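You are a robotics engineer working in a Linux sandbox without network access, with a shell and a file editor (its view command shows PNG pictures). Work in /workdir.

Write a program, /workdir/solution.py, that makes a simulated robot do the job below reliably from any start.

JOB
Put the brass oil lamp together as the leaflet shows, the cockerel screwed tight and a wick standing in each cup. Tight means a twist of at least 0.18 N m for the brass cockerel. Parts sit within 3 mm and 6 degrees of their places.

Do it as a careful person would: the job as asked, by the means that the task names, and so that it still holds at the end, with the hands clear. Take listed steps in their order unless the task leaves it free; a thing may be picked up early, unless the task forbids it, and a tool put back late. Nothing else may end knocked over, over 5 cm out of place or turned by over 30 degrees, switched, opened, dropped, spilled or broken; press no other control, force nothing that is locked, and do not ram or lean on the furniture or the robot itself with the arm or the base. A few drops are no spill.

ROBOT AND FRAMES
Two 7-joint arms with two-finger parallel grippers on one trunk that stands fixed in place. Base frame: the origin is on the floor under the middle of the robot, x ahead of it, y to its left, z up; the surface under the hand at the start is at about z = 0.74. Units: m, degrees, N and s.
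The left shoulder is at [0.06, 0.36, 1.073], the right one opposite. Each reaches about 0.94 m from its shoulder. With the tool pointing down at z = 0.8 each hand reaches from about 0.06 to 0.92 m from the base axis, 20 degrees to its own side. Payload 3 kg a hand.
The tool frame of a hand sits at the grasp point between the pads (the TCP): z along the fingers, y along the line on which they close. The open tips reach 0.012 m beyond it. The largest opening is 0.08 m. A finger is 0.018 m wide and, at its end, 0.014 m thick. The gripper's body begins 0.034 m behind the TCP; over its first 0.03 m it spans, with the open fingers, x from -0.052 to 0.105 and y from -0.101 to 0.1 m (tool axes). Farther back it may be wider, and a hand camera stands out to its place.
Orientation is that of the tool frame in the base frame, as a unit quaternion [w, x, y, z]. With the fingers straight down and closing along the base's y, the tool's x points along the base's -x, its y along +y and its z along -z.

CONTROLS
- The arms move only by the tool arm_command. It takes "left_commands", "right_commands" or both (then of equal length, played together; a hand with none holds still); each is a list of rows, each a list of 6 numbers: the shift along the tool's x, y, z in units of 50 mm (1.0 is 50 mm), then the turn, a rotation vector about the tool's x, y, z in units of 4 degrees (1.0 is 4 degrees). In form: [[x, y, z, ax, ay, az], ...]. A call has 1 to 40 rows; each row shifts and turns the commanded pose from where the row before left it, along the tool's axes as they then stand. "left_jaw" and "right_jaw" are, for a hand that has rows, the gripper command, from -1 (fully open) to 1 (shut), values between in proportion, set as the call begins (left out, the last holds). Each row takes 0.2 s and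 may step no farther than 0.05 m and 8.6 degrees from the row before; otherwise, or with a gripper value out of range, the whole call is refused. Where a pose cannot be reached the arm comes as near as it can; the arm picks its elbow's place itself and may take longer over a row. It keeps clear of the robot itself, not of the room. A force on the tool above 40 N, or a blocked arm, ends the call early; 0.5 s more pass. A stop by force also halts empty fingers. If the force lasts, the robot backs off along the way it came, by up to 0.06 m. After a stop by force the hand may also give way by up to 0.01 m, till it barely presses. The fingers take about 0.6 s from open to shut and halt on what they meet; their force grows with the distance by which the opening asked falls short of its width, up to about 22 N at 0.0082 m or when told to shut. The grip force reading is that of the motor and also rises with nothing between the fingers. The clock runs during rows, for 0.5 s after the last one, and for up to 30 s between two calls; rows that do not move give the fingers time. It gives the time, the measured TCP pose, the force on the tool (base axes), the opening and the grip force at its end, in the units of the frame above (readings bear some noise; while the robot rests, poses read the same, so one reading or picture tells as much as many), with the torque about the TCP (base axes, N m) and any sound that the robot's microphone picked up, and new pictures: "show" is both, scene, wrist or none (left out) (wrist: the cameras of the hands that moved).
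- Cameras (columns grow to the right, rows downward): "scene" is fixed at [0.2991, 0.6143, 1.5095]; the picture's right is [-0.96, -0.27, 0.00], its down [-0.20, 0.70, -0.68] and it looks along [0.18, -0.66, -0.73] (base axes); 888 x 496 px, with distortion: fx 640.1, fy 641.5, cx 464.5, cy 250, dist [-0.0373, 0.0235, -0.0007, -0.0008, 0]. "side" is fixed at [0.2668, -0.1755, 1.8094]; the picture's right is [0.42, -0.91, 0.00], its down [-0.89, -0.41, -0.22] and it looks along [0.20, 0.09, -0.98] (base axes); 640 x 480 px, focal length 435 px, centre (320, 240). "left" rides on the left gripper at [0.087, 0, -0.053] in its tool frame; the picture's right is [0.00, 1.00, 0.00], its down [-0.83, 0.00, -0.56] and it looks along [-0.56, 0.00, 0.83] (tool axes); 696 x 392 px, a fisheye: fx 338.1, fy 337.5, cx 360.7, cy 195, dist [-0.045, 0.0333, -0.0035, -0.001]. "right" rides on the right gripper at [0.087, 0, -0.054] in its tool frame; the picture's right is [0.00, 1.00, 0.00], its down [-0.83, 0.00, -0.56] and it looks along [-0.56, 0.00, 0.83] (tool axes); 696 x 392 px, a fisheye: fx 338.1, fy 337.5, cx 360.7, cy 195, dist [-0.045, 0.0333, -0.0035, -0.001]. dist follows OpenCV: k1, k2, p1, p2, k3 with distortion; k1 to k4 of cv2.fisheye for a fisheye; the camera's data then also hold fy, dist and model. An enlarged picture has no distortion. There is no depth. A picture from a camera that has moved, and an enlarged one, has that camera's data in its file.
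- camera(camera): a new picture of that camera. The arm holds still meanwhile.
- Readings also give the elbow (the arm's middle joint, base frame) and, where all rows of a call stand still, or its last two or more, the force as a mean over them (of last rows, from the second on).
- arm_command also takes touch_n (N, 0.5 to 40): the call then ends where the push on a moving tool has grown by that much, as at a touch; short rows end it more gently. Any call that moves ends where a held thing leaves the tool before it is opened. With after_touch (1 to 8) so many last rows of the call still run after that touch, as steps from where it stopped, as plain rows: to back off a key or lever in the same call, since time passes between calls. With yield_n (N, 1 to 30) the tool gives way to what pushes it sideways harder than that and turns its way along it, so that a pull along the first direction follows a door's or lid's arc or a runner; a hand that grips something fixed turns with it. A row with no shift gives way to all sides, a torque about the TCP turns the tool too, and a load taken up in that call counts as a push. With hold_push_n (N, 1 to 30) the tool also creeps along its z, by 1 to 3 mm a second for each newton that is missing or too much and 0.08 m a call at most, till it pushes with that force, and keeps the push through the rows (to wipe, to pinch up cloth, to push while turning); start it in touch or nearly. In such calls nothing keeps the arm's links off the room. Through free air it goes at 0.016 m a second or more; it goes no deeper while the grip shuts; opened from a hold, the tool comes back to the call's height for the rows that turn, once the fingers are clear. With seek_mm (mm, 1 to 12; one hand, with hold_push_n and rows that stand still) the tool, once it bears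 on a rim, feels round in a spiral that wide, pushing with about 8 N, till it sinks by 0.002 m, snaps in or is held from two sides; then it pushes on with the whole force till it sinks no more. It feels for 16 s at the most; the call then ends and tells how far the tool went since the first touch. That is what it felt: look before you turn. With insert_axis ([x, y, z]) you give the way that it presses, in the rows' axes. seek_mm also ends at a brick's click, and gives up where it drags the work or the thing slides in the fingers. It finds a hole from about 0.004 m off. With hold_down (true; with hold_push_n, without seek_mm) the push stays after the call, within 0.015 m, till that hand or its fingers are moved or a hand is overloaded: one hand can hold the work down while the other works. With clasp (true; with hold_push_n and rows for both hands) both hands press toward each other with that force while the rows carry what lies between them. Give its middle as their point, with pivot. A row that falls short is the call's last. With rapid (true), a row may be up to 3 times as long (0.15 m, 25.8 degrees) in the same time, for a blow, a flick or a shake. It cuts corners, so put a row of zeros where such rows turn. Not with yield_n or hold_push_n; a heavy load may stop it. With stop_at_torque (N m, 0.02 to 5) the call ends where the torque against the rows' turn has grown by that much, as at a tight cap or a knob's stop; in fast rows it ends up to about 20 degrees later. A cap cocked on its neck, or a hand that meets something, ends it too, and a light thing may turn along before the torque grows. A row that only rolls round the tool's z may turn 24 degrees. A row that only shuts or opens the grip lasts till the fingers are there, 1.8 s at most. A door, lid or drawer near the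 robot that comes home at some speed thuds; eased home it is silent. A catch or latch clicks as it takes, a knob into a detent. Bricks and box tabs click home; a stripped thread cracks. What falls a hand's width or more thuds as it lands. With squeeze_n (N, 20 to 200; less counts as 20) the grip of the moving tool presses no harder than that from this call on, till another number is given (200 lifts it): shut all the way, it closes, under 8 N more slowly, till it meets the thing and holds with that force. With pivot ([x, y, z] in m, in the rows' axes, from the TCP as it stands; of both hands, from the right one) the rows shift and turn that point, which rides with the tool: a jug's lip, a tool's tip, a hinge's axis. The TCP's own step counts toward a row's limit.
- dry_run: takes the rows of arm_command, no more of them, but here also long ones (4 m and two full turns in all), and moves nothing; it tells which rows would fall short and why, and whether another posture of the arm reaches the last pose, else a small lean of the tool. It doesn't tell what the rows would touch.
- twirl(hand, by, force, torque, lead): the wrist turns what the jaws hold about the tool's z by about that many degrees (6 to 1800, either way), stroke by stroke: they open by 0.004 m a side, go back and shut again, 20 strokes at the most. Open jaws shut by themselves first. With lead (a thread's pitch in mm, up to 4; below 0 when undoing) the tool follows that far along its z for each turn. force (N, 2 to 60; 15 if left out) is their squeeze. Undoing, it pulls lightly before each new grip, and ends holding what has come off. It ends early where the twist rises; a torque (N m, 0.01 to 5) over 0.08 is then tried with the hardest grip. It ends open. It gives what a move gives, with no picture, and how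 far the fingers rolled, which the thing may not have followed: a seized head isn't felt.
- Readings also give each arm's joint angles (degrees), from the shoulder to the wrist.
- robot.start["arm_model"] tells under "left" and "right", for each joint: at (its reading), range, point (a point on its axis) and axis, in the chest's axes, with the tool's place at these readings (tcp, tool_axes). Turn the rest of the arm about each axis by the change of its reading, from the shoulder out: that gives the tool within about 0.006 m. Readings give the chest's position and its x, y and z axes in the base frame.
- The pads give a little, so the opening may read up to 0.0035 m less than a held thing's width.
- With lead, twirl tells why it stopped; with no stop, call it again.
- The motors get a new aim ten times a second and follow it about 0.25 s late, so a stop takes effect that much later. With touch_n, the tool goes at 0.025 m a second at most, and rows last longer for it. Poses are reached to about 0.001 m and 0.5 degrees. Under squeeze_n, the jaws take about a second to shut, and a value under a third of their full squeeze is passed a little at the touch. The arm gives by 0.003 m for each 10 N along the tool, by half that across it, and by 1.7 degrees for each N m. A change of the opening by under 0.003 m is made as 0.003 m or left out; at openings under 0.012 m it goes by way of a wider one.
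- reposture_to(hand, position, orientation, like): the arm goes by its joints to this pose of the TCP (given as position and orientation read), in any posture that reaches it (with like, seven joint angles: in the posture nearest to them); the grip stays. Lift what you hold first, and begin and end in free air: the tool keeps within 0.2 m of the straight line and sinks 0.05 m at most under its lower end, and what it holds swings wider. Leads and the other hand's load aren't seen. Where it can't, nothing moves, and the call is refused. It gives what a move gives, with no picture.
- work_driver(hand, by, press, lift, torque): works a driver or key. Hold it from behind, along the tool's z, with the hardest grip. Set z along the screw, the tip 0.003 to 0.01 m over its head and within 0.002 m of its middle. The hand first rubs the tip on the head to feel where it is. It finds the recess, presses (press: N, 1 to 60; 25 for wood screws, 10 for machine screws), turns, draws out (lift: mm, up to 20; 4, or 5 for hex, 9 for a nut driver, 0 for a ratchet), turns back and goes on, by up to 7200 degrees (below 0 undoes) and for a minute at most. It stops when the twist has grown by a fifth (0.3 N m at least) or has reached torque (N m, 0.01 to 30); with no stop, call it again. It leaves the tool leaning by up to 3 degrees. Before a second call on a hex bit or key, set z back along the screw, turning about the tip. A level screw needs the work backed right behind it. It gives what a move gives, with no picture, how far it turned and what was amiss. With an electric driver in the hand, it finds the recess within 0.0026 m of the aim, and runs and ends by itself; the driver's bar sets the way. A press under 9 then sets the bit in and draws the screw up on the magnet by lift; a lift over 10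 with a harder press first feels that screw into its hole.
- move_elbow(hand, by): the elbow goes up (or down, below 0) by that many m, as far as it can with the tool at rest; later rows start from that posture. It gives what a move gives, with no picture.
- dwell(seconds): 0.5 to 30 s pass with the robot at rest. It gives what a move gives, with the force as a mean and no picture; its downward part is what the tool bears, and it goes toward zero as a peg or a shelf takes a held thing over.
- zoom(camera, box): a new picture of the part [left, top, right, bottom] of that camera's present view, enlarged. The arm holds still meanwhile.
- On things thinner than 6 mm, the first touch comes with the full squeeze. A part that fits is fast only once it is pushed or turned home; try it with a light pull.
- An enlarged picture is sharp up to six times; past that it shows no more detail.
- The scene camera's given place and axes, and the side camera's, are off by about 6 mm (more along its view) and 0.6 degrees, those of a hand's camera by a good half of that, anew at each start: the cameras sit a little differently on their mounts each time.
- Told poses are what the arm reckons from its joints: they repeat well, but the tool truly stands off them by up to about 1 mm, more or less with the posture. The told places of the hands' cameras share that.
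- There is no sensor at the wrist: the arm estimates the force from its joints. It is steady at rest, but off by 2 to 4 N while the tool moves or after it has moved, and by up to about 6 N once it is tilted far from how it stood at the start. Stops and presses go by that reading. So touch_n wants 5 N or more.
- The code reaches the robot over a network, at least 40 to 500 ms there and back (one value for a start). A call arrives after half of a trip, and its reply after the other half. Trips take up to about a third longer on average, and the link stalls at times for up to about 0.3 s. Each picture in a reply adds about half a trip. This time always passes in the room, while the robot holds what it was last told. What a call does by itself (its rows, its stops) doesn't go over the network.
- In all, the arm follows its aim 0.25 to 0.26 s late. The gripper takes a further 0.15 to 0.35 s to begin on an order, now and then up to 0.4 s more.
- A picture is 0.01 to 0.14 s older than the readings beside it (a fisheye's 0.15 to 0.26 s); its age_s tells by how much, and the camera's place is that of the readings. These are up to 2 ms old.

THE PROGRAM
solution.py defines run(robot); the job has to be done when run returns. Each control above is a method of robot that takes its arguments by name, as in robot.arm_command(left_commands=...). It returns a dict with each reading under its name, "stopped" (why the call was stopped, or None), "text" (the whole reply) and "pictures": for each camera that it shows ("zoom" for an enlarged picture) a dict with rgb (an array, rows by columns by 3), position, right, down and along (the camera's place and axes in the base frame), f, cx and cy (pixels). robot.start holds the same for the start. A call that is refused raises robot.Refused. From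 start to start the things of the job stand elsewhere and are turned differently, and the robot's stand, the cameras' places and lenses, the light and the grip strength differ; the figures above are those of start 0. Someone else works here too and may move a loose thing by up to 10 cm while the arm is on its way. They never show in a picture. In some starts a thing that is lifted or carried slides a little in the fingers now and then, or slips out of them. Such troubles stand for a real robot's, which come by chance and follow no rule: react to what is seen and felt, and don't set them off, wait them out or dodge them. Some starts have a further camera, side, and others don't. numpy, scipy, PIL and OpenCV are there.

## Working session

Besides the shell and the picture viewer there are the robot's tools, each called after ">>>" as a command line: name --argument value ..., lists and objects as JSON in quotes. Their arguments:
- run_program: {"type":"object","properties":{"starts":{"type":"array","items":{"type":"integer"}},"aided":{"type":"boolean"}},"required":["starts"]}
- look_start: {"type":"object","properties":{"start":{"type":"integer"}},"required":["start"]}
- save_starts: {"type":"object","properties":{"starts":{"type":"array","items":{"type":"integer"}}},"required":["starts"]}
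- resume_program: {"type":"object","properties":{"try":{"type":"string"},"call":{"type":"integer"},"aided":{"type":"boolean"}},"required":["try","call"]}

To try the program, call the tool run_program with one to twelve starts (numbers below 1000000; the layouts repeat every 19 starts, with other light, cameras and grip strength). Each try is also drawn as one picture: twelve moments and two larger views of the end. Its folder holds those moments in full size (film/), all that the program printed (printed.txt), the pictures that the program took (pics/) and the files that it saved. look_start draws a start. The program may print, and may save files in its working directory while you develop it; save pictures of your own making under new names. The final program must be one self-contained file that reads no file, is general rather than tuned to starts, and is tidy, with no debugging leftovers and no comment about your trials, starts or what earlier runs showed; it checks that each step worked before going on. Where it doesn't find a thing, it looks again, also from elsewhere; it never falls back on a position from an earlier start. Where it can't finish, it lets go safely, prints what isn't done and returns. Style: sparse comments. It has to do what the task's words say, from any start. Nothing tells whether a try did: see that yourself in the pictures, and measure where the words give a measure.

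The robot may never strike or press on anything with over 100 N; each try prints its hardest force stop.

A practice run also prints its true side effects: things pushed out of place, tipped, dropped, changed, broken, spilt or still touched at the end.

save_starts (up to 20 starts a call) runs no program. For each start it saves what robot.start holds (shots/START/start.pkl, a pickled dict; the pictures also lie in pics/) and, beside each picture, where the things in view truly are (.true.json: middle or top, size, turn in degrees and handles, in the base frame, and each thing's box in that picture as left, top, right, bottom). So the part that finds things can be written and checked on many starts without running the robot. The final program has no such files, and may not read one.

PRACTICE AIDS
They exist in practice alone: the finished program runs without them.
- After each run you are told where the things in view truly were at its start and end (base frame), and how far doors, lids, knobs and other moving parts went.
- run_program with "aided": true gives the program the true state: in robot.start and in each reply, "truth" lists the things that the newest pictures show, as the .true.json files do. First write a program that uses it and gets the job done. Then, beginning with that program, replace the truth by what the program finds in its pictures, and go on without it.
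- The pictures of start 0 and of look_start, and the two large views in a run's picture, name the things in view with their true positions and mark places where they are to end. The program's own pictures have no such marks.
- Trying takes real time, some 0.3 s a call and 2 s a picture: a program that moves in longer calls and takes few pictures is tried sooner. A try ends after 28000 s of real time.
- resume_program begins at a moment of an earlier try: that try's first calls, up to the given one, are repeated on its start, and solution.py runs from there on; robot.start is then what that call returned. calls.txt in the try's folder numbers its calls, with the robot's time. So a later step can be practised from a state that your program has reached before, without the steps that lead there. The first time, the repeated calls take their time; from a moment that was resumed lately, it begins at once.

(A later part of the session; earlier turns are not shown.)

```bash
cd /workdir; cat src/i_handling.py src/j_job.py dev/tail.py
```

```text
# ---------------------------------------------------------------- taking and setting down

PITCH, THREAD_START = 0.00125, TABLE + STACK["cockerel"] + 0.0076
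TIGHT_TORQUE, PRIED = 0.32, 0.0015


def seated(tool, held, point):
    """The tool moved so that what it holds stands upright at the point."""
    if lean(tool @ held) > 3:
        tool = twist([0, 0, 0, *unit(np.cross((tool @ held)[:3, 2], UP)) * np.radians(lean(tool @ held))]) @ tool
    return shifted(tool, point - (tool @ held)[:3, 3])


class Handler:
    def __init__(self, arms, bench):
        self.arms, self.bench, self.planner = arms, bench, bench.planner

    def grasp(self, hand, part, tool):
        arms, above = self.arms, approach(tool)[1]
        arms.go(hand, above)
        if not self.bench.still_there(hand, part):
            raise Setback(f"the {part.kind} has moved")
        if not arms.reach(hand, above, tool):
            raise Setback(f"something is in the way of the {part.kind}")
        arms.jaws(hand, 0)
        if abs(arms.gap(hand) - GRIP_WIDTH[part.kind]) > 0.003:
            raise Setback(f"the fingers did not close on the {part.kind}")

    def take(self, way):
        """Lifts the part; False if it stands so far from the plan that it needs a new one."""
        arms, hand, part = self.arms, way.hand, way.source.part
        arms.travel(hand, approach(way.take)[0], OPENING[part.kind])
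        seen = self.bench.sight_loose(hand, part)
        turn = wrap(bearing((inv(part.pose) @ seen)[:, 0]), SYMMETRY.get(part.kind, 360))
        tool = frame(seen[:3, 3], z=turn) @ shifted(way.take, -part.pose[:3, 3])
        part.pose = seen
        if self.planner.ease(hand, way.source, tool) < 0.5 * self.planner.ease(hand, way.source, way.take):
            return False
        self.grasp(hand, part, tool)
        arms.loads[hand] = Part(part.kind, inv(arms.tool(hand)) @ seen)
        self.bench.loose.remove(part)
        arms.go(hand, *approach(tool)[::-1])
        self.check_grip(hand)
        return True

    def check_grip(self, hand):
        if self.arms.gap(hand) < 0.002:
            raise Setback(f"the {self.arms.loads.pop(hand).kind} has slipped out")

    def check_load(self, hand):
        """Sees how far the load has slid down between the pads, and whether it has shifted in any other way."""
        self.check_grip(hand)
        arms, load = self.arms, self.arms.loads[hand]
        view = arms.zoom(hand, placed(load.shape, arms.tool(hand)), 0.01)
        tool, shape = arms.tool(hand), SHAPES[load.kind]
        screens = placed(fingers(arms.gap(hand)), tool)
        slid, score = locate(view, shape, lambda x: tool @ frame((0, x[1], 0)) @ load.pose @ frame(x[0] * UP),
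                             (0.005, 0.001), [np.arange(-0.014, 0.003, 0.001), span(0.001, 0.001)], screens)
        swung, free_score = locate(view, shape, lambda x: tool @ frame((x[0], x[3], x[1]), y=x[2]) @ inv(tool) @ slid,
                                   (0.005, 0.005, 8, 0.001), [span(0.007, 0.001)] * 2 + [span(18, 3)], screens)
        if max(score, free_score) < SEEN:
            raise Setback(f"the {load.kind} has shifted in the fingers")
        load.pose = inv(tool) @ (swung if free_score > score + 0.15 else slid)

    def lower(self, hand, tool, clear, seek):
        """Straight down to the pose from that high over it, feeling for the hole where the part meets a rim."""
        arms, above, kind = self.arms, shifted(tool, clear * UP), self.arms.loads[hand].kind
        within = 0.004 if kind == "cup" else 0.002
        arms.go(hand, above)
        arrived = arms.reach(hand, above, tool, within=within)
        if not arrived and seek:
            arms.play({hand: [STILL]}, hold_push_n=8, seek_mm=4, insert_axis=(-UP @ arms.tool(hand)[:3, :3]).tolist())
            left = arms.tool(hand)[2, 3] - tool[2, 3]
            arrived = left < within or arms.reach(hand, shifted(arms.tool(hand), -left * UP), within=within)
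        if not arrived:
            arms.go(hand, shifted(arms.tool(hand), (above - arms.tool(hand))[2, 3] * UP))
            raise Setback(f"the {kind} does not go down")

    def put(self, hand, goal, leave):
        arms, bench, load = self.arms, self.bench, self.arms.loads[hand]
        arms.travel(hand, approach(leave)[0])
        self.check_load(hand)
        on_rod = goal.place is not None and load.kind in STACK
        point = bench.seat(hand, goal) + 0.0005 * UP
        if goal.place == COCKEREL:
            point[2] = THREAD_START
        tool = seated(leave, load.pose, point)
        if on_rod:
            tool[2, 3] = max(tool[2, 3], ROD_GRIP_FLOOR)
        if self.planner.ease(hand, goal, tool) < 0.3 * self.planner.ease(hand, goal, leave):
            raise Setback(f"the {load.kind} hangs too far askew")
        clear = ROD_TIP + 0.004 - (tool @ load.pose)[2, 3] if on_rod else 0.015
        self.lower(hand, tool, clear, goal.place is not None and load.kind != "wick")
        self.check_grip(hand)
        pose = arms.tool(hand) @ arms.loads.pop(hand).pose
        if goal.place == COCKEREL:
            self.screw(hand, pose[:3, 3], Posture(hand, leave).yaw)
        arms.jaws(hand, OPENING[load.kind])
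        arms.go(hand, *approach(arms.tool(hand))[::-1])
        if goal.place is None:
            bench.loose.append(Part(load.kind, frame(goal.part.pose[:3, 3], z=bearing(pose[:, 0]))))
            return
        bench.lamp.fitted.add(goal.place)
        bench.confirm(hand, goal.place)
        if goal.place == COCKEREL:
            bench.sight_lamp()

    def screw(self, hand, axis, first_yaw):
        """Half turns about the rod, with a new grip for each, until the cockerel is tight."""
        arms, seat = self.arms, TABLE + STACK["cockerel"]
        for stroke in range(24):
            height = max(THREAD_START - (stroke + 1) * PITCH / 2, seat)
            options = {"hold_push_n": 5} if stroke < 2 else {}
            while (left := Posture(hand, arms.tool(hand)).yaw - first_yaw + 180) > 8:
                per_row = 8 if height > seat + PITCH / 4 else 4
                if not self.turn(hand, axis, left, per_row, stop_at_torque=TIGHT_TORQUE, **options):
                    if self.tighten(hand, axis):
                        return
            regrip = tool_at((*axis[:2], height + GRIP_HEIGHT["cockerel"]), yaw_of(arms.tool(hand)) + 180)
            arms.jaws(hand, 0.07)
            arms.play({hand: [[0, 0, 0, 0, 0, -5]] * 9})
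            arms.go(hand, regrip)
            arms.jaws(hand, 0)
            if abs(arms.gap(hand) - GRIP_WIDTH["cockerel"]) > 0.004:
                raise Setback("the fingers lost the cockerel")
        raise Setback("the cockerel does not come tight")

    def turn(self, hand, axis, degrees, per_row, **options):
        start = shifted(self.arms.tool(hand), -axis)
        turns = np.linspace(0, degrees, int(np.ceil(degrees / per_row)) + 1)
        poses = [frame(axis - turn / 360 * PITCH * UP, z=-turn) @ start for turn in turns]
        return self.arms.play({hand: rows_through(poses)}, **options)

    def tighten(self, hand, axis):
        """Turns on in small steps: a tight cockerel's flat body pries the jaws apart."""
        for _ in range(14):
            if self.arms.gap(hand) > GRIP_WIDTH["cockerel"] + PRIED:
                return True
            self.turn(hand, axis, 3, 1.5)
        return False

    def move_foot(self, hand, take, spot):
        """Carries the foot by its rod, just clear of the table."""
        arms, bench = self.arms, self.bench
        planned = bench.lamp.pose[:3, 3].copy()
        arms.travel(hand, approach(take)[0], OPENING["foot"])
        if not bench.fit_lamp(hand, 0.008, AS_IT_IS):
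            raise Setback("the foot has moved")
        take, leave = shifted(take, bench.lamp.pose[:3, 3] - planned), shifted(take, spot - planned)
        self.grasp(hand, bench.lamp.part(FOOT), take)
        arms.go(hand, shifted(take, 0.006 * UP))
        arrived = arms.reach(hand, shifted(leave, 0.006 * UP))
        arms.reach(hand, shifted(arms.tool(hand), (take - arms.tool(hand))[2, 3] * UP))
        arms.jaws(hand, OPENING["foot"])
        bench.lamp.pose[:2, 3] += (arms.tool(hand) - take)[:2, 3]
        arms.go(hand, *approach(arms.tool(hand))[::-1])
        if not (arrived and bench.fit_lamp(hand, 0.008, AS_IT_IS)):
            raise Setback("the foot did not get to its place")

    def withdraw(self):
        """Opens hands that carry nothing and brings both up."""
        arms = self.arms
        for hand in HANDS:
            if arms.tool(hand)[2, 3] < LOOKOUT - 0.005:
                if hand not in arms.loads:
                    arms.jaws(hand, max(arms.gap(hand) + 0.012, 0.022))
                hover, above = approach(arms.tool(hand))
                arms.play({hand: arms.rows(hand, [above, hover, overhead(hand, hover)])})


# ---------------------------------------------------------------- the job

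class Job:
    def __init__(self, robot):
        self.arms = Arms(robot)
        self.bench = Bench(self.arms)
        self.planner = self.bench.planner
        self.handler = Handler(self.arms, self.bench)
        self.sited, self.set_aside = False, False

    def station(self, part, lamp_shape, without=None):
        others = [piece for other in self.bench.loose if other not in (part, without) for piece in other.shape]
        return Station(part, self.planner.room, others + lamp_shape)

    def access(self, part, lamp_shape):
        return max(self.planner.hands_for(self.station(part, lamp_shape), ANY_GRIPS).values())

    def goals(self, kind, lamp):
        return [station_on(lamp, place, self.planner.room) for place in range(len(PLACES))
                if PLACES[place][0] == kind and place not in lamp.fitted]

    def free_spots(self, kind, site, without=None):
        """Points of the table where a part could stand, away from the lamp's way to its site; the best come first."""
        planner, radius = self.planner, RADIUS[kind]
        here, there = self.bench.lamp.pose[:3, 3], site.pose[:3, 3]
        spots = []
        for spot in planner.spots(radius + 0.02, 0.03):
            room = min(off_line(spot, here, there)[0] - 0.11, planner.clearance(spot, spot) - 0.03,
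                       *[norm(spot - p.pose[:3, 3]) - RADIUS[p.kind] for p in self.bench.loose if p is not without])
            if room - radius > 0.02:
                spots.append((norm(spot[:2] - (0.45, 0)) - 2 * min(room - radius, 0.05), spot))
        return [spot for _, spot in sorted(spots, key=lambda pair: pair[0])]

    def resting(self, kind, spot, without=None):
        station = self.station(Part(kind, frame(spot)), self.bench.lamp.shape(), without)
        station.yaws = range(0, 360, 15)
        return station

    def way_aside(self, part, site):
        """A way to a spot from which the part can later be fitted, with the lesser ease of the two moves."""
        source, goals = self.station(part, self.bench.lamp.shape()), self.goals(part.kind, site)
        limit = min(max(self.planner.hands_for(source, ANY_GRIPS).values()), 0.8)
        standing_then = site.finished() if part.kind not in ("bulbous stem", "crown") else site.shape()
        best = None
        for spot in self.free_spots(part.kind, site, part)[:40 * (limit > 0)]:
            later = self.station(Part(part.kind, frame(spot)), standing_then, part)
            later.yaws = range(0, 360, 15)
            onward = [way.ease if (way := self.planner.way(later, goal, FITTING_GRIPS)) else 0 for goal in goals]
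            way = max(onward) and self.planner.way(source, self.resting(part.kind, spot, part), ANY_GRIPS)
            if way:
                way.ease = min(way.ease, (max(onward) + np.mean(onward)) / 2)
                best = way if best is None or way.ease > best.ease else best
                if best.ease >= limit:
                    break
        return best

    def follow(self, way):
        """Carries a part along the way; False if the plan has to be made again first."""
        for station, tool in ((way.source, way.take), (way.goal, way.leave)):
            sweep = [tool @ frame(z=turn) for turn in range(60, station.sweep + 1, 60)]
            if not self.arms.reaches(way.hand, [approach(tool)[0], tool, *sweep]):
                self.planner.barred.append((way.hand, tool))
                return False
        self.tried = way.hand, way.take
        if not self.handler.take(way):
            return False
        self.tried = way.hand, way.leave
        self.handler.put(way.hand, way.goal, way.leave)
        return True

    def site_at(self, spot, wanted, leaving):
        """The lamp at the spot, if it can be built there and its rod leaves the parts near it within reach."""
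        site = self.planner.lamp_at(spot, wanted)
        near = [p for p in self.bench.loose if p not in leaving and norm(p.pose[:3, 3] - spot) < 0.22]
        if site and all(self.access(p, site.shape()) >= min(wanted, 0.7 * self.access(p, [])) for p in near):
            return site

    def choose_site(self):
        """Leaves the foot where it is if the lamp can be built there, else clears a way and moves it."""
        bench, planner = self.bench, self.planner
        here = bench.lamp.pose[:3, 3].copy()
        site = self.site_at(here, 0.3, [])
        if site:
            bench.lamp.pose[:3, :3], self.sited = site.pose[:3, :3], True
            return

        def in_way(spot):
            return [p for p in bench.loose
                    if off_line(p.pose[:3, 3], here, spot)[0] < RADIUS["foot"] + RADIUS[p.kind] + 0.012]

        spots = [spot for spot in planner.spots(0.08, 0.03)
                 if planner.clearance(spot, spot) > 0.17 and planner.clearance(here, spot) > 0.07
                 and max(norm((spot - shoulder)[:2]) for shoulder in SHOULDER.values()) < 0.74 and spot[0] > 0.4]
        for spot in sorted(spots, key=lambda s: norm(s - here) + sum(0.05 + RADIUS[p.kind] for p in in_way(s)))[:25]:
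            site = self.site_at(spot, 0.55, in_way(spot))
            grip = site and self.foot_grip(spot)
            if grip and all(self.access(p, bench.lamp.shape()) for p in in_way(spot)):
                for part in in_way(spot):
                    self.clear_away(part, site)
                self.tried = grip
                self.handler.move_foot(*grip, spot)
                bench.lamp.pose[:3, :3], self.sited = site.pose[:3, :3], True
                return
        site = planner.lamp_at(here, LEAST_EASE)
        if site is None:
            raise Setback("there is no room to build the lamp")
        bench.lamp.pose[:3, :3], self.sited = site.pose[:3, :3], True

    def foot_grip(self, spot):
        foot = self.bench.lamp.part(FOOT)
        source, goal = self.station(foot, []), self.station(Part("foot", frame(spot)), [])
        grips = []
        for hand, grip in itertools.product(HANDS, FITTING_GRIPS["foot"]):
            ease, take = self.planner.stance(hand, source, grip)
            if ease:
                grips.append((min(ease, self.planner.ease(hand, goal, shifted(take, spot - foot.pose[:3, 3]))), hand, take))
        ease, *grip = max(grips, key=lambda entry: entry[0], default=(0,))
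        return grip if ease > FAIR_EASE else None

    def clear_away(self, part, site):
        for _ in range(6):
            way = self.way_aside(part, site)
            if way is None:
                break
            if self.follow(way):
                return
        raise Setback(f"the {part.kind} cannot be moved out of the way")

    def make_room(self):
        """Moves the parts that the crown would put out of reach."""
        lamp = self.bench.lamp
        for part in [p for p in self.bench.loose if p.kind != "crown" and apart(p.pose, lamp.pose) < 0.25]:
            later = self.access(part, lamp.finished())
            if later < FAIR_EASE and (way := self.way_aside(part, lamp)) and way.ease > 1.3 * later:
                self.clear_away(part, lamp)
        self.set_aside = True

    def fit_next(self):
        lamp = self.bench.lamp
        kind = PLACES[lamp.open_places()[0]][0]
        parts = [part for part in self.bench.loose if part.kind == kind]
        if not parts:
            raise Setback(f"no {kind} is in sight")
        way = self.planner.best_way([self.station(part, lamp.shape()) for part in parts], self.goals(kind, lamp))
        for part in parts:
            if way is None or way.ease < FAIR_EASE:
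                detour = self.way_aside(part, lamp)
                way = detour if detour and (way is None or detour.ease > 1.5 * way.ease) else way
        if way is None:
            self.planner.barred.clear()
            raise Setback(f"no hand can bring the {kind} to its place")
        self.follow(way)

    def set_down(self, hand):
        """Stands what the hand carries on a free spot of the table."""
        load = self.arms.loads[hand]
        axis = load.pose[:3, 2]
        grip = np.degrees(np.arctan2(axis[0], -axis[2])), 0
        for spot in self.free_spots(load.kind, self.bench.lamp):
            goal = self.resting(load.kind, spot)
            ease, leave = self.planner.stance(hand, goal, grip)
            if ease > FAIR_EASE and self.arms.reaches(hand, [approach(leave)[0], leave]):
                self.tried = hand, leave
                return self.handler.put(hand, goal, leave)
        raise Setback(f"there is no room to set the {load.kind} down")

    def inspect(self):
        """Looks the finished lamp over from above; False if a wick needs setting right."""
        bench = self.bench
        hand = next(bench.tour(bench.lamp.pose[:3, 3] + 0.12 * UP, (32, 20)))
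        for place in sorted(bench.lamp.fitted)[:-len(RINGS) - 1:-1]:
            bench.confirm(hand, place)
        return not bench.lamp.open_places()

    def advance(self):
        """Does the next thing; True once the lamp is finished and checked."""
        lamp = self.bench.lamp
        if self.arms.loads:
            self.set_down(next(iter(self.arms.loads)))
        elif not self.sited:
            self.choose_site()
        elif lamp.open_places() == [CROWN] and not self.set_aside:
            self.make_room()
        elif lamp.open_places():
            self.fit_next()
        else:
            return self.inspect()
        return False

    def work(self):
        for _ in range(12):
            self.tried = None
            try:
                self.bench.take_stock()
                if CROWN not in self.bench.lamp.fitted:
                    self.sited = self.set_aside = False
                for _ in range(120):
                    if self.advance():
                        return True
            except Setback as setback:
                print(f"Looking again: {setback}.")
                self.planner.barred += [self.tried] * bool(self.tried)
                self.handler.withdraw()
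        return False


def run(robot):
    job = Job(robot)
    done = job.work()
    for hand in HANDS:
        job.arms.park(hand)
    if not done:
        fitted = job.bench.lamp.fitted
        print("Not done:", ", ".join(kind for place, (kind, _) in enumerate(PLACES) if place not in fitted) or "the check")


# ================================================================ DEV ONLY
import time as _time, pickle as _pickle, traceback as _tb, sys as _sys
_LOG = open('log.txt', 'w'); _S = {'n': 0, 't': 0, 'truth': [], 'fits': [], 'known': [], 'set': [], 'job': None}
_NAME = {'lamp foot': 'foot', 'five-armed crown': 'crown', 'brass cockerel': 'cockerel', 'oil cup': 'cup', 'cotton wick': 'wick', 'bulbous stem': 'bulbous stem', 'ribbed stem': 'ribbed stem'}
def _log(*a): print(f"[{_S['n']} {_S['t']:.0f}s]", *a, file=_LOG, flush=True)
def _mm(v): return '(' + ' '.join('%.1f' % (x * 1000) for x in v) + ')'
def _p(T): return '(%.3f %.3f %.3f y%.0f t%.0f)' % (*T[:3, 3], yaw_of(T), np.degrees(np.arcsin(T[2, 0])))
def _near(kind, at):
    c = [t for t in _S['truth'] if _NAME.get(t['name']) == kind]
    if not c: return ''
    def base(t):
        p = np.array([*t['centre'][:2], t['foot_top_z'][0]])
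        return p - 0.0065 * toward(t['yaw'] + 90) if kind == 'crown' else p
    t = min(c, key=lambda t: norm(base(t) - at))
    return f"err{_mm(at - base(t))} tilt{t['tilt']}"
class _Proxy:
    def __init__(s, r): s.r = r; s.start = r.start; s.Refused = r.Refused
    def __getattr__(s, name):
        def call(**kw):
            _S['n'] += 1
            out = getattr(s.r, name)(**kw)
            _S['t'] = out.get('time', _S['t'])
            if name == 'zoom' and _S['n'] < 17: _log('zoom keys', list(out))
            if out.get('truth') and out.get('pictures'):
                _S['truth'] = out['truth']
                for t in out['truth']:
                    if t['name'] in _NAME and not any(k['name'] == t['name'] and norm(np.subtract(k['centre'], t['centre'])) < 0.003 and abs(k['tilt'] - t['tilt']) < 4 for k in _S['known']):
                        _S['known'].append(t)
                        if _S['n'] > 14 and (t['foot_top_z'][0] < 0.75 or (t['tilt'] > 4 and t['centre'][2] < 1.0)): _log('   TRUTH new', t['name'], t['centre'], 'tilt', t['tilt'], t['foot_top_z'])
            if name == 'arm_command':
                o = {k: v for k, v in kw.items() if 'commands' not in k and 'jaw' not in k}
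                h = 'left' if 'left_commands' in kw else 'right'
                snd = [(k, v) for k, v in out.items() if 'sound' in k or 'hear' in k or 'micro' in k]
                if out['stopped'] or 'seek_mm' in o or 'stop_at_torque' in o or snd:
                    _log('   arm', h, o, out[h + '_position'], 'F', out[h + '_ft_force'], 'Mz', out[h + '_moment'][2], 'gap', out[h + '_finger_gap'], (out['stopped'] or '')[:110], snd or '', [l for l in out['text'].split('\n') if 'seek' in l or 'felt' in l] if 'seek_mm' in o else '')
            if name == 'dry_run' and 'fall short' in out['text']: _log('   dry', out['text'][:200])
            return out
        return call
_locate = locate
def locate(view, shape, pose_of, spread, search, screens=(), blur_mm=0.8):
    pose, score = _locate(view, shape, pose_of, spread, search, screens, blur_mm)
    kind = next((k for k, v in SHAPES.items() if v is shape), 'lamp')
    _S['fits'].append((_S['n'], kind, score, pose, pose_of(np.zeros(len(spread))), view.mount.copy(), [(_PIECES.index(p) if p in _PIECES else None, T) for p, T in screens], [(_PIECES.index(p), T) for p, T in shape]))
    return pose, score
_PIECES = list({id(p): p for v in SHAPES.values() for p, _ in v}.values())
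_standing = standing
def standing(view, shape, pose, reach, screens=(), headings=None):
    t0 = _time.process_time(); out, score = _standing(view, shape, pose, reach, screens, headings)
    kind = next((k for k, v in SHAPES.items() if v is shape), 'lamp')
    _log(f"   fit {kind} s={score:.2f} d{_mm((out - pose)[:2, 3])} turn {bearing((inv(pose) @ out)[:, 0]):.1f}", _near('foot' if kind == 'lamp' else kind, out[:3, 3]), '%.1fs' % (_time.process_time() - t0))
    return out, score
def _wrap(cls, name, before=None, after=None):
    f = getattr(cls, name); static = isinstance(cls.__dict__[name], staticmethod)
    def g(*a, **k):
        if before: _log(name, before(*a, **k))
        t0 = _time.process_time(); out = f(*a, **k)
        if after: _log('  ', name, '->', after(out, *a, **k), '%.1fs' % (_time.process_time() - t0))
        return out
    setattr(cls, name, staticmethod(g) if static else g)
_wrap(Handler, 'take', lambda s, w: f"{w.source.part.kind} {w.hand} ease {w.ease:.2f} {_p(w.take)} -> place {w.goal.place} {_p(w.leave)}")
_wrap(Handler, 'grasp', None, lambda o, s, h, k, T: f"gap {s.arms.gap(h)} off{_mm((s.arms.tool(h) - T)[:3, 3])} grip {s.arms.now[h + '_grip_force']}")
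_cl = Handler.check_load
def _check_load(s, h):
    l = s.arms.loads[h]; p0 = l.pose.copy(); t0 = s.arms.tool(h); _cl(s, h); T = s.arms.tool(h)
    _log('   load', l.kind, 'settle', _mm((T - t0)[:3, 3]), *[f"| s={F[2]:.2f} d{_mm((inv(T) @ F[3] - p0)[:3, 3])} sw {mismatch(inv(T) @ F[3], p0)[1]:.1f} {_near(l.kind, F[3][:3, 3])}" for F in _S['fits'][-2:]])
Handler.check_load = _check_load
_wrap(Bench, 'still_there', None, lambda o, s, h, p: f"{p.kind} s={_S['fits'][-1][2]:.2f} d{_mm(((inv(s.arms.tool(h)) @ (_S['fits'][-1][3] - p.pose)))[:3, 3])}")
_wrap(Handler, 'lower', None, lambda o, s, h, T, c, k: f"off{_mm((s.arms.tool(h) - T)[:3, 3])} F {s.arms.now[h + '_ft_force']} gap {s.arms.gap(h)}")
_wrap(Handler, 'tighten', None, lambda o, s, h, a: f"{o} gap {s.arms.gap(h)} Mz {s.arms.now[h + '_moment'][2]}")
_wrap(Handler, 'move_foot', lambda s, h, T, spot: f"{h} {_p(T)} -> {spot}")
_wrap(Bench, 'calibrate', None, lambda o, s, h: f"{h} {_mm(s.arms.mount[h][:3])} {np.degrees(s.arms.mount[h][3:]).round(2)} " + _near('foot', s.lamp.pose[:3, 3]))
_wrap(Bench, 'find_loose', None, lambda o, s, ov: f"{o} " + ' '.join(f"{p.kind[:3]}:{p.strength:.2f}({p.pose[0, 3]:.3f},{p.pose[1, 3]:.3f})" for p in s.loose))
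_wrap(Bench, 'examine', None, lambda o, s, h, p: f"{p} {o and round(apart(o.pose, s.lamp.part(p).pose) * 1000, 1)}")
_wrap(Job, 'site_at', None, lambda o, s, spot, w, l: f"{spot.round(3)} {o and round(bearing(o.pose[:, 0]))}")
_wrap(Job, 'way_aside', None, lambda o, s, p, site: f"{p.kind} {p.pose[:2, 3].round(3)} {o and (round(o.ease, 2), o.goal.part.pose[:2, 3].round(2))}")
_wrap(Planner, 'best_way', None, lambda o, *a: o and round(o.ease, 2))
_wrap(Job, 'work', None, lambda o, s: _S.update(done=o) or o)
def _init(s, *a):
    Exception.__init__(s, *a); _log('SETBACK', *a); _S['set'].append(a[0][:60])
    if len(_S['set']) > _MAX_SETBACKS: raise SystemError('too many setbacks')
Setback.__init__ = _init
_MAX_SETBACKS = 4
_run = run
def run(robot):
    try:
        _run(_Proxy(robot))
    except Exception:
        _log(_tb.format_exc()[-900:]); print(_tb.format_exc()[-60:])
    _pickle.dump(_S['fits'], open('fits.pkl', 'wb'))
    print('DONE' if _S.get('done') else 'FAILED', _S['n'], 'calls', _S['t'], 's')
```

```bash
cd /workdir; for s in 1 3 4 5 7 9 13 15; do echo "== $s"; grep -n "SETBACK\|TRUTH new\|zoom keys" runs/011_start$s/log.txt | cut -c1-170 | head -24; done
```

```text
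== 1
1:[15 21s] zoom keys ['stopped', 'text', '3.33 times; it has an f, cx and cy of its own', 'truth', 'pictures']
51:[69 156s]    TRUTH new cotton wick [0.42, 0.03, 0.757] tilt 0 [0.74, 0.774]
65:[89 187s]    TRUTH new ribbed stem [0.391, 0.197, 0.761] tilt 0 [0.74, 0.782]
67:[89 187s] SETBACK the ribbed stem has moved
135:[415 764s]    TRUTH new lamp foot [0.542, 0.055, 0.831] tilt 0 [0.74, 0.922]
150:[429 807s] SETBACK the cockerel is not in its place
175:[483 908s]    TRUTH new lamp foot [0.539, 0.059, 0.831] tilt 0 [0.74, 0.922]
178:[483 908s] SETBACK the cup is not in its place
257:[617 1106s] SETBACK stopped in row 3 (right hand): the arm was blocked; the commanded pose is now the measured one
275:[657 1163s] SETBACK stopped in row 3 (right hand): the arm was blocked; the commanded pose is now the measured one
295:    if len(_S['set']) > _MAX_SETBACKS: raise SystemError('too many setbacks')
== 3
1:[15 21s] zoom keys ['stopped', 'text', '3.52 times; it has an f, cx and cy of its own', 'truth', 'pictures']
== 4
1:[15 29s] zoom keys ['stopped', 'text', '3.26 times; it has an f, cx and cy of its own', 'truth', 'pictures']
== 5
1:[15 21s] zoom keys ['stopped', 'text', '3.34 times; it has an f, cx and cy of its own', 'truth', 'pictures']
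57:[70 103s]    TRUTH new bulbous stem [0.452, -0.033, 0.768] tilt 0 [0.74, 0.796]
126:[231 431s]    TRUTH new lamp foot [0.565, 0.096, 0.831] tilt 0 [0.74, 0.922]
129:[231 431s] SETBACK the cup is not in its place
== 7
1:[15 20s] zoom keys ['stopped', 'text', '3.33 times; it has an f, cx and cy of its own', 'truth', 'pictures']
37:[40 98s] SETBACK stopped in row 4 (left hand): the held thing left the tool; the commanded pose is now the measured one
38:[43 104s]    TRUTH new bulbous stem [0.527, -0.118, 0.76] tilt 105 [0.733, 0.787]
51:[82 169s] SETBACK the bulbous stem has slipped out
90:[122 230s] SETBACK no bulbous stem is in sight
129:[160 312s] SETBACK no bulbous stem is in sight
168:[198 394s] SETBACK no bulbous stem is in sight
188:    if len(_S['set']) > _MAX_SETBACKS: raise SystemError('too many setbacks')
== 9
1:[15 20s] zoom keys ['stopped', 'text', '4.28 times; it has an f, cx and cy of its own', 'truth', 'pictures']
3:[30 53s] SETBACK the foot is not where it was seen
32:[51 90s] SETBACK there is no room to build the lamp
61:[66 130s] SETBACK there is no room to build the lamp
90:[81 166s] SETBACK there is no room to build the lamp
119:[96 204s] SETBACK there is no room to build the lamp
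139:    if len(_S['set']) > _MAX_SETBACKS: raise SystemError('too many setbacks')
== 13
1:[15 20s] zoom keys ['stopped', 'text', '3.35 times; it has an f, cx and cy of its own', 'truth', 'pictures']
2:[21 32s] SETBACK the foot is not where it was seen
3:[42 67s] SETBACK the foot is not where it was seen
58:[115 239s]    TRUTH new cotton wick [0.421, -0.001, 0.757] tilt 0 [0.74, 0.774]
139:[304 596s]    TRUTH new lamp foot [0.625, -0.04, 0.831] tilt 0 [0.74, 0.922]
142:[304 596s] SETBACK the cup is not in its place
163:[342 645s] SETBACK no hand can bring the cup to its place
168:[359 667s] SETBACK no hand can bring the cup to its place
188:    if len(_S['set']) > _MAX_SETBACKS: raise SystemError('too many setbacks')
== 15
1:[15 21s] zoom keys ['stopped', 'text', '3.34 times; it has an f, cx and cy of its own', 'truth', 'pictures']
21:[59 113s] SETBACK the crown has shifted in the fingers
23:[74 135s] SETBACK stopped in row 11 (left hand): the held thing left the tool; the commanded pose is now the measured one
24:[76 138s]    TRUTH new five-armed crown [0.839, 0.468, 0.751] tilt 180 [0.74, 0.762]
27:[92 168s] SETBACK the crown has slipped out
33:[109 191s] SETBACK no hand can bring the crown to its place
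45:[143 249s] SETBACK no hand can bring the crown to its place
65:    if len(_S['set']) > _MAX_SETBACKS: raise SystemError('too many setbacks')
```

```bash
cd /workdir; grep -n "stop_at_torque\|tighten" runs/011_start13/log.txt | sed 's/{[^}]*}//' | cut -c1-150 | head -50; ls runs/011_start13 runs/011_start13/film
```

```text
88:[161 308s]    arm left  [0.6281, -0.0462, 0.9662] F [1.5, -1.2, 3.6] Mz 0.04 gap 0.0078   
89:[166 323s]    arm left  [0.6281, -0.0459, 0.9667] F [4.2, -6.9, 5.4] Mz 0.12 gap 0.0078   
90:[171 335s]    arm left  [0.6284, -0.046, 0.9655] F [3.9, -3.7, -0.7] Mz 0.13 gap 0.0078   
91:[176 348s]    arm left  [0.6265, -0.0452, 0.9651] F [4.4, -2.9, -0.8] Mz 0.14 gap 0.0078   
92:[181 362s]    arm left  [0.6277, -0.0457, 0.9645] F [6.4, -4.3, -0.8] Mz 0.16 gap 0.0078   
93:[186 376s]    arm left  [0.6281, -0.046, 0.9635] F [-1.1, -0.7, -1.1] Mz 0.06 gap 0.0078   
94:[191 389s]    arm left  [0.6271, -0.0454, 0.9632] F [4.2, -2.0, 1.2] Mz 0.04 gap 0.0078   
95:[196 401s]    arm left  [0.6275, -0.0455, 0.9628] F [6.1, -2.4, 0.8] Mz 0.16 gap 0.0078   
96:[201 413s]    arm left  [0.6275, -0.0457, 0.9619] F [1.8, -1.5, 0.0] Mz 0.06 gap 0.0078   
97:[206 425s]    arm left  [0.6271, -0.0456, 0.9621] F [4.8, 0.6, 1.4] Mz 0.07 gap 0.0078   
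98:[211 437s]    arm left  [0.6271, -0.0456, 0.9608] F [0.1, -0.1, 1.1] Mz 0.12 gap 0.0078   
99:[216 456s]    arm left  [0.6274, -0.0453, 0.9598] F [5.6, -3.5, -2.1] Mz 0.14 gap 0.0078   
100:[217 457s]    arm left  [0.6271, -0.0456, 0.9598] F [4.3, -3.0, -1.4] Mz 0.0 gap 0.0078   
101:[222 466s]    arm left  [0.6266, -0.0456, 0.9596] F [-0.1, -1.0, 0.8] Mz 0.08 gap 0.0078 stopped in row 4 (left hand): the torque grew by the amou
102:[236 483s]    tighten -> False gap 0.0089 Mz 0.93 0.0s
103:[237 490s]    arm left  [0.6265, -0.0453, 0.96] F [-0.2, 0.1, 0.1] Mz 0.45 gap 0.0078   
104:[242 497s]    arm left  [0.627, -0.0454, 0.9601] F [0.0, -2.1, -0.6] Mz 0.38 gap 0.0078 stopped in row 2 (left hand): the torque grew by the amoun
105:[245 501s]    tighten -> True gap 0.0097 Mz 0.92 0.0s
runs/011_start13:
calls.txt
film
film.png
fits.pkl
log.txt
pics
printed.txt
solution.py

runs/011_start13/film:
00_0s.png
01_28s.png
02_59s.png
03_80s.png
04_113s.png
05_177s.png
06_235s.png
07_300s.png
08_381s.png
09_456s.png
10_566s.png
11_667s.png
```

```bash
cd /workdir; for s in 1 3 4 5; do echo "== $s"; grep "stop_at_torque\|tighten" runs/011_start$s/log.txt | sed 's/{[^}]*}//; s/stopped in row/row/; s/the torque grew.*//' | cut -c1-120 | tail -n +10 | head -40; done; sed -n 105,142p runs/011_start13/log.txt | cut -c1-170
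```

```text
== 1
[184 387s]    arm right  [0.5679, 0.0424, 0.9618] F [-2.8, 3.3, 0.0] Mz 0.14 gap 0.0078   
[189 399s]    arm right  [0.5675, 0.0423, 0.9605] F [4.0, 3.1, 0.4] Mz 0.03 gap 0.0078   
[194 416s]    arm right  [0.5683, 0.0417, 0.9602] F [2.8, -1.3, -1.5] Mz 0.1 gap 0.0078   
[195 418s]    arm right  [0.5683, 0.0418, 0.9601] F [1.0, -1.0, -0.3] Mz 0.01 gap 0.0078   
[200 427s]    arm right  [0.5687, 0.0418, 0.9603] F [-0.8, -0.3, -0.6] Mz -0.2 gap 0.0078 row 7 (right hand): 
[214 444s]    tighten -> False gap 0.0087 Mz 0.86 0.0s
[215 452s]    arm right  [0.5686, 0.0416, 0.9602] F [-0.8, 0.6, -1.2] Mz 1.03 gap 0.0081   
[220 459s]    arm right  [0.5688, 0.0412, 0.9602] F [0.2, 0.5, 1.7] Mz 0.37 gap 0.0078 row 2 (right hand): 
[234 476s]    tighten -> False gap 0.0085 Mz 0.82 0.0s
[235 484s]    arm right  [0.569, 0.0414, 0.9604] F [1.3, -0.4, 0.3] Mz 0.49 gap 0.0078   
[240 492s]    arm right  [0.5681, 0.0417, 0.96] F [-1.1, 1.5, -3.0] Mz -0.17 gap 0.0078 row 2 (right hand): 
[254 509s]    tighten -> False gap 0.0079 Mz 0.86 0.0s
[255 517s]    arm right  [0.568, 0.0414, 0.9604] F [0.4, -0.1, -2.0] Mz 0.79 gap 0.0079   
[260 525s]    arm right  [0.5689, 0.0414, 0.9601] F [-1.3, 0.2, -0.4] Mz -0.37 gap 0.0078 row 2 (right hand): 
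[274 542s]    tighten -> False gap 0.0085 Mz 0.89 0.0s
[275 550s]    arm right  [0.5689, 0.0409, 0.9604] F [-0.8, 0.6, -1.3] Mz 0.64 gap 0.0079   
[280 558s]    arm right  [0.5685, 0.0424, 0.9599] F [-0.1, 1.5, -0.8] Mz -0.37 gap 0.0078 row 2 (right hand): 
[294 575s]    tighten -> False gap 0.0087 Mz 0.89 0.0s
[295 583s]    arm right  [0.5686, 0.0424, 0.9602] F [0.1, -2.5, -0.3] Mz 0.77 gap 0.0078   
[300 591s]    arm right  [0.5686, 0.0419, 0.96] F [1.3, 0.5, -2.0] Mz 0.24 gap 0.0078 row 2 (right hand): 
[314 608s]    tighten -> False gap 0.0085 Mz 0.8 0.0s
[315 616s]    arm right  [0.5707, 0.0403, 0.9604] F [1.1, -0.4, -1.6] Mz 0.87 gap 0.0079   
[320 624s]    arm right  [0.5688, 0.0409, 0.9592] F [-0.7, -0.2, -1.6] Mz 0.15 gap 0.0078 row 2 (right hand): 
[334 641s]    tighten -> False gap 0.0085 Mz 0.95 0.0s
[335 649s]    arm right  [0.5662, 0.0431, 0.9599] F [-0.1, 0.8, -1.0] Mz 0.53 gap 0.0078   
[340 657s]    arm right  [0.5687, 0.0423, 0.9602] F [0.2, 1.0, -2.9] Mz 0.2 gap 0.0078 row 2 (right hand): 
[354 674s]    tighten -> False gap 0.0078 Mz 0.52 0.0s
[355 678s]    arm right  [0.5704, 0.0421, 0.9606] F [-0.7, 1.1, -1.1] Mz 0.74 gap 0.0078 row 16 (right hand): 
[369 696s]    tighten -> False gap 0.0079 Mz 0.63 0.0s
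[370 697s]    arm right  [0.5707, 0.0422, 0.9606] F [1.2, 0.6, -1.4] Mz -0.21 gap 0.0078 row 3 (right hand): 
[384 714s]    tighten -> False gap 0.0081 Mz 0.51 0.0s
[389 722s]    arm right  [0.5688, 0.042, 0.9596] F [0.2, -0.1, -1.1] Mz -0.56 gap 0.0078 row 3 (right hand): 
[403 740s]    tighten -> False gap 0.0091 Mz 0.77 0.0s
[404 747s]    arm right  [0.5684, 0.0419, 0.9602] F [-6.9, -1.3, -0.2] Mz 0.51 gap 0.0078   
[409 757s]    arm right  [0.5668, 0.0426, 0.9592] F [1.3, 2.2, -1.3] Mz 0.16 gap 0.0094 row 8 (right hand): 
[412 761s]    tighten -> True gap 0.0096 Mz 0.34 0.0s
== 3
[161 322s]    arm left  [0.4377, -0.0339, 0.9616] F [-1.3, -1.3, -0.8] Mz -0.03 gap 0.0079   
[166 334s]    arm left  [0.4378, -0.0339, 0.9609] F [-0.8, 0.1, 0.0] Mz -0.06 gap 0.0079   
[171 349s]    arm left  [0.4376, -0.0339, 0.9602] F [-1.2, -1.5, -0.1] Mz -0.15 gap 0.0079   
[172 352s]    arm left  [0.4376, -0.0339, 0.9601] F [-1.5, -1.3, -1.0] Mz 0.13 gap 0.0079   
[177 362s]    arm left  [0.4374, -0.0337, 0.9592] F [-1.5, -0.5, -0.5] Mz -0.07 gap 0.0079 row 9 (left hand): 
[181 366s]    tighten -> True gap 0.0097 Mz 0.79 0.0s
== 4
[142 365s]    arm left  [0.7086, 0.1163, 0.9617] F [3.3, 0.8, -0.6] Mz 0.23 gap 0.0077   
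[147 379s]    arm left  [0.7086, 0.1169, 0.9616] F [-1.6, 0.4, 0.7] Mz 0.09 gap 0.0077 row 11 (left hand): 
[161 403s]    tighten -> False gap 0.0077 Mz 0.11 0.1s
[162 406s]    arm left  [0.71, 0.1165, 0.9613] F [-0.7, -0.3, 1.3] Mz 0.02 gap 0.0077   
[167 417s]    arm left  [0.7092, 0.1165, 0.9604] F [0.5, 1.0, -0.3] Mz 0.09 gap 0.0077 row 4 (left hand): 
[181 442s]    tighten -> False gap 0.0077 Mz 0.09 0.0s
[182 450s]    arm left  [0.7091, 0.1165, 0.9598] F [-2.0, -0.1, -0.4] Mz 0.03 gap 0.0077   
[187 463s]    arm left  [0.7093, 0.1162, 0.9593] F [-0.8, 0.8, 0.2] Mz -0.07 gap 0.0077 row 8 (left hand): 
[197 480s]    tighten -> True gap 0.0098 Mz 0.78 0.0s
== 5
[179 320s]    arm left  [0.5687, 0.0991, 0.9613] F [-5.6, -1.0, 0.6] Mz 0.07 gap 0.0078   
[184 336s]    arm left  [0.5683, 0.099, 0.9609] F [-4.9, 2.8, 0.1] Mz 0.13 gap 0.0078   
[189 354s]    arm left  [0.5682, 0.0991, 0.9603] F [-4.8, -0.2, 2.1] Mz 0.11 gap 0.0078   
[190 355s]    arm left  [0.5682, 0.0992, 0.9603] F [-5.2, 0.5, 0.4] Mz 0.05 gap 0.0078   
[195 365s]    arm left  [0.5686, 0.0989, 0.96] F [-0.3, -0.5, 0.3] Mz 0.04 gap 0.0078 row 6 (left hand): 
[207 380s]    tighten -> True gap 0.0101 Mz 0.86 0.0s
[245 501s]    tighten -> True gap 0.0097 Mz 0.92 0.0s
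[248 504s]    fit cockerel s=0.69 d(-2.0 2.2) turn 149.3 err(-1.3 1.8 -0.0) tilt0 1.8s
[248 504s]    examine -> 4 3.0 1.8s
[251 513s]    fit lamp s=0.62 d(-2.1 1.7) turn 13.5 err(-1.4 1.2 0.0) tilt0 1.2s
[251 513s]    best_way -> 1.11 0.5s
[253 513s] take cup right ease 1.11 (0.624 -0.187 0.762 y45 t-18) -> place 8 (0.593 -0.102 0.867 y62 t-18)
[255 518s]    fit cup s=0.93 d(-1.4 3.0) turn 0.0 err(-1.5 2.1 0.0) tilt0 0.1s
[257 520s]    still_there -> cup s=0.86 d(1.3 -1.0 -0.4) 0.1s
[259 523s]    grasp -> gap 0.0421 off(0.6 0.1 0.5) grip 41.2 0.1s
[262 527s]    load cup settle (0.0 0.0 0.0) | s=0.73 d(-0.0 0.0 -0.1) sw 0.0 err(-1.1 1.1 0.1) tilt0 | s=0.72 d(0.5 0.1 -0.5) sw 0.0 err(-1.5 0.5 0.3) tilt0
[263 527s]    fit crown s=0.68 d(-0.4 -0.7) turn -0.0 err(-1.0 0.4 0.0) tilt0 0.1s
[265 531s]    lower -> off(0.6 0.7 0.6) F [0.7, 0.7, 0.2] gap 0.0421 0.0s
[268 533s]    fit cup s=0.95 d(0.1 0.2) turn -0.0 err(-1.9 0.6 0.0) tilt0 0.1s
[268 533s]    examine -> 8 0.2 0.1s
[268 533s]    best_way -> 1.11 0.4s
[271 537s] take cup left ease 1.11 (0.404 -0.252 0.762 y-90 t-18) -> place 7 (0.559 -0.033 0.867 y-10 t-18)
[273 543s]    fit cup s=0.95 d(1.8 0.3) turn 0.0 err(-0.6 1.1 0.0) tilt0 0.1s
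[275 544s]    still_there -> cup s=0.84 d(-0.1 -0.1 -1.1) 0.1s
[277 548s]    grasp -> gap 0.0421 off(-0.6 -0.0 0.1) grip 41.1 0.1s
[280 554s]    load cup settle (0.0 0.0 0.0) | s=0.71 d(-0.3 -0.1 -0.9) sw 0.0 err(-1.4 0.7 1.1) tilt0 | s=0.74 d(-0.4 -0.1 -0.8) sw 0.2 err(-1.3 0.7 1.0) tilt0
[281 554s]    fit crown s=0.62 d(0.6 -0.2) turn -0.0 err(-0.4 0.2 0.0) tilt0 0.1s
[283 557s]    lower -> off(0.3 0.3 0.6) F [-0.9, 0.5, -1.1] gap 0.0421 0.0s
[286 559s]    fit cup s=0.87 d(1.0 0.3) turn 0.0 err(-1.1 1.3 0.0) tilt0 0.1s
[286 559s]    examine -> 7 1.1 0.1s
[286 559s]    best_way -> 1.11 0.3s
[288 559s] take cup left ease 1.11 (0.484 -0.004 0.762 y-45 t-18) -> place 6 (0.616 0.021 0.867 y-82 t-18)
[290 563s]    fit cup s=0.90 d(-1.1 1.3) turn 0.0 err(-1.3 1.5 -0.0) tilt0 0.1s
[292 564s]    still_there -> cup s=0.84 d(-0.2 -0.1 -0.7) 0.1s
[294 568s]    grasp -> gap 0.0421 off(0.4 0.8 -0.5) grip 41.0 0.1s
[297 573s]    load cup settle (0.0 0.0 0.0) | s=0.75 d(-0.3 0.6 -0.9) sw 0.0 err(-1.2 1.6 0.6) tilt0 | s=0.74 d(-0.2 0.6 -0.9) sw 0.3 err(-1.2 1.7 0.5) tilt0
[298 573s]    fit crown s=0.69 d(-0.1 0.6) turn -0.0 err(-0.5 0.8 0.0) tilt0 0.1s
[300 576s]    arm left {'touch_n': 7} [0.6159, 0.0215, 0.8713] F [0.4, -1.1, -0.2] Mz -0.16 gap 0.0421 stopped in row 3 (left hand): the force on the tool changed by as m
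[301 594s]    arm left {'hold_push_n': 8, 'seek_mm': 4, 'insert_axis': [0.31092065788974005, -0.004664949123273365, 0.9504244224277322]} [0.6134, 0.0274, 0.8664] F [3.9, 
[301 594s]    lower -> off(-2.5 5.8 0.4) F [3.9, -8.8, 5.0] gap 0.0421 0.0s
[304 596s]    TRUTH new lamp foot [0.625, -0.04, 0.831] tilt 0 [0.74, 0.922]
[304 596s]    fit cup s=0.96 d(-1.9 4.8) turn -0.0 err(-0.2 1.1 0.0) tilt0 0.1s
[304 596s]    examine -> 6 5.1 0.1s
[304 596s] SETBACK the cup is not in its place
```

```bash
cd /workdir; sed -n 30,40p runs/011_start7/log.txt | cut -c1-220; sed -n 34,44p runs/011_start7/calls.txt | cut -c1-250; echo; sed -n 12,27p runs/011_start15/log.txt | cut -c1-220; echo; for s in 1 3 4 5 13; do grep -h "  load" runs/011_start$s/log.txt | sed 's/settle ([^)]*)//; s/tilt0//g; s/^\[[^]]*\] *load//' | awk '{print}' | cut -c1-75 | grep -v "d(-\?0\.[0-9] -\?[01]\.[0-9] -\?[01]\.[0-9])"; done
```

```text
[30 53s]    site_at -> [0.54 0.15 0.74] None 0.7s
[30 53s]    best_way -> 1.2 0.0s
[33 86s] take bulbous stem left ease 1.20 (0.569 -0.159 0.798 y-90 t-0) -> place 1 (0.662 -0.006 0.891 y-69 t-0)
[35 91s]    fit bulbous stem s=0.87 d(-0.3 1.0) turn 0.0 err(-0.4 1.4 0.0) tilt0 0.1s
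[37 93s]    still_there -> bulbous stem s=0.92 d(0.3 -0.8 -0.2) 0.1s
[39 96s]    grasp -> gap 0.0265 off(-0.2 -0.1 0.2) grip 33.7 0.1s
[40 98s]    arm left {} [0.5684, -0.1568, 0.8989] F [-1.1, 1.0, 1.5] Mz 0.16 gap 0.0 stopped in row 4 (left hand): the held thing left the tool; the commanded pose is now the measured one  
[40 98s] SETBACK stopped in row 4 (left hand): the held thing left the tool; the commanded pose is now the measured one
[43 104s]    TRUTH new bulbous stem [0.527, -0.118, 0.76] tilt 105 [0.733, 0.787]
[56 120s]    fit lamp s=0.85 d(0.6 1.2) turn 0.0 err(0.1 0.2 0.0) tilt0 0.1s
[56 120s]    find_loose -> False rib:0.70(0.540,-0.084) coc:0.75(0.448,-0.021) cup:0.91(0.698,-0.136) cup:0.90(0.805,-0.033) cup:0.88(0.715,-0.300) cup:0.87(0.457,-0.290) cup:0.70(0.782,0.071) wic:0.91(0.438,-0.176) wic:
34 91.2 s arm_command
35 91.3 s zoom
36 92.6 s arm_command
37 92.7 s zoom
38 94.4 s arm_command
39 96.1 s arm_command
40 97.5 s arm_command
41 99.4 s arm_command
42 103.6 s arm_command
43 103.7 s camera
44 103.8 s camera

[43 87s]    fit lamp s=0.85 d(0.1 0.6) turn -0.0 err(0.6 0.8 0.0) tilt0 0.1s
[45 94s]    lower -> off(0.5 -0.0 -0.4) F [0.7, -1.0, -1.2] gap 0.0272 0.0s
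[48 96s]    fit bulbous stem s=0.87 d(-0.1 0.5) turn -0.0 err(-0.5 0.3 0.0) tilt0 0.1s
[48 96s]    examine -> 1 0.5 0.1s
[48 96s]    best_way -> 1.08 0.0s
[50 96s] take crown left ease 1.08 (0.780 0.235 0.763 y-126 t-0) -> place 2 (0.604 0.152 0.891 y-72 t-0)
[52 101s]    fit crown s=0.70 d(-0.7 1.2) turn 0.2 err(0.8 0.3 0.0) tilt0 1.6s
[54 104s]    still_there -> crown s=0.75 d(0.2 0.0 -0.9) 0.1s
[56 108s]    grasp -> gap 0.0272 off(0.8 0.4 0.5) grip 22.0 0.1s
[59 113s] SETBACK the crown has shifted in the fingers
[74 135s]    arm left {} [0.8143, 0.411, 1.0744] F [0.9, 0.0, 1.4] Mz -0.02 gap 0.0 stopped in row 11 (left hand): the held thing left the tool; the commanded pose is now the measured one [('heard', 'thud')] 
[74 135s] SETBACK stopped in row 11 (left hand): the held thing left the tool; the commanded pose is now the measured one
[76 138s]    TRUTH new five-armed crown [0.839, 0.468, 0.751] tilt 180 [0.74, 0.762]
[89 155s]    fit lamp s=0.61 d(0.2 -0.2) turn -0.0 err(0.1 -1.1 -0.0) tilt0 0.1s
[89 155s]    find_loose -> True rib:0.81(0.564,0.259) coc:0.73(0.590,-0.058) cup:0.91(0.559,-0.295) cup:0.91(0.669,-0.194) cup:0.90(0.451,-0.079) cup:0.89(0.792,-0.012) cup:0.85(0.488,-0.158) wic:0.90(0.581,-0.169) wic:0
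[92 168s] SETBACK the crown has slipped out

 wick  | s=0.83 d(-0.7 0.2 2.3) sw 0.0 err(0.5 0.3 -2.3)  | s=0.98 d(1.4 0.
 wick  | s=0.75 d(1.9 0.8 4.2) sw 0.0 err(0.5 -0.8 0.4)  | s=0.83 d(3.3 0.8
```

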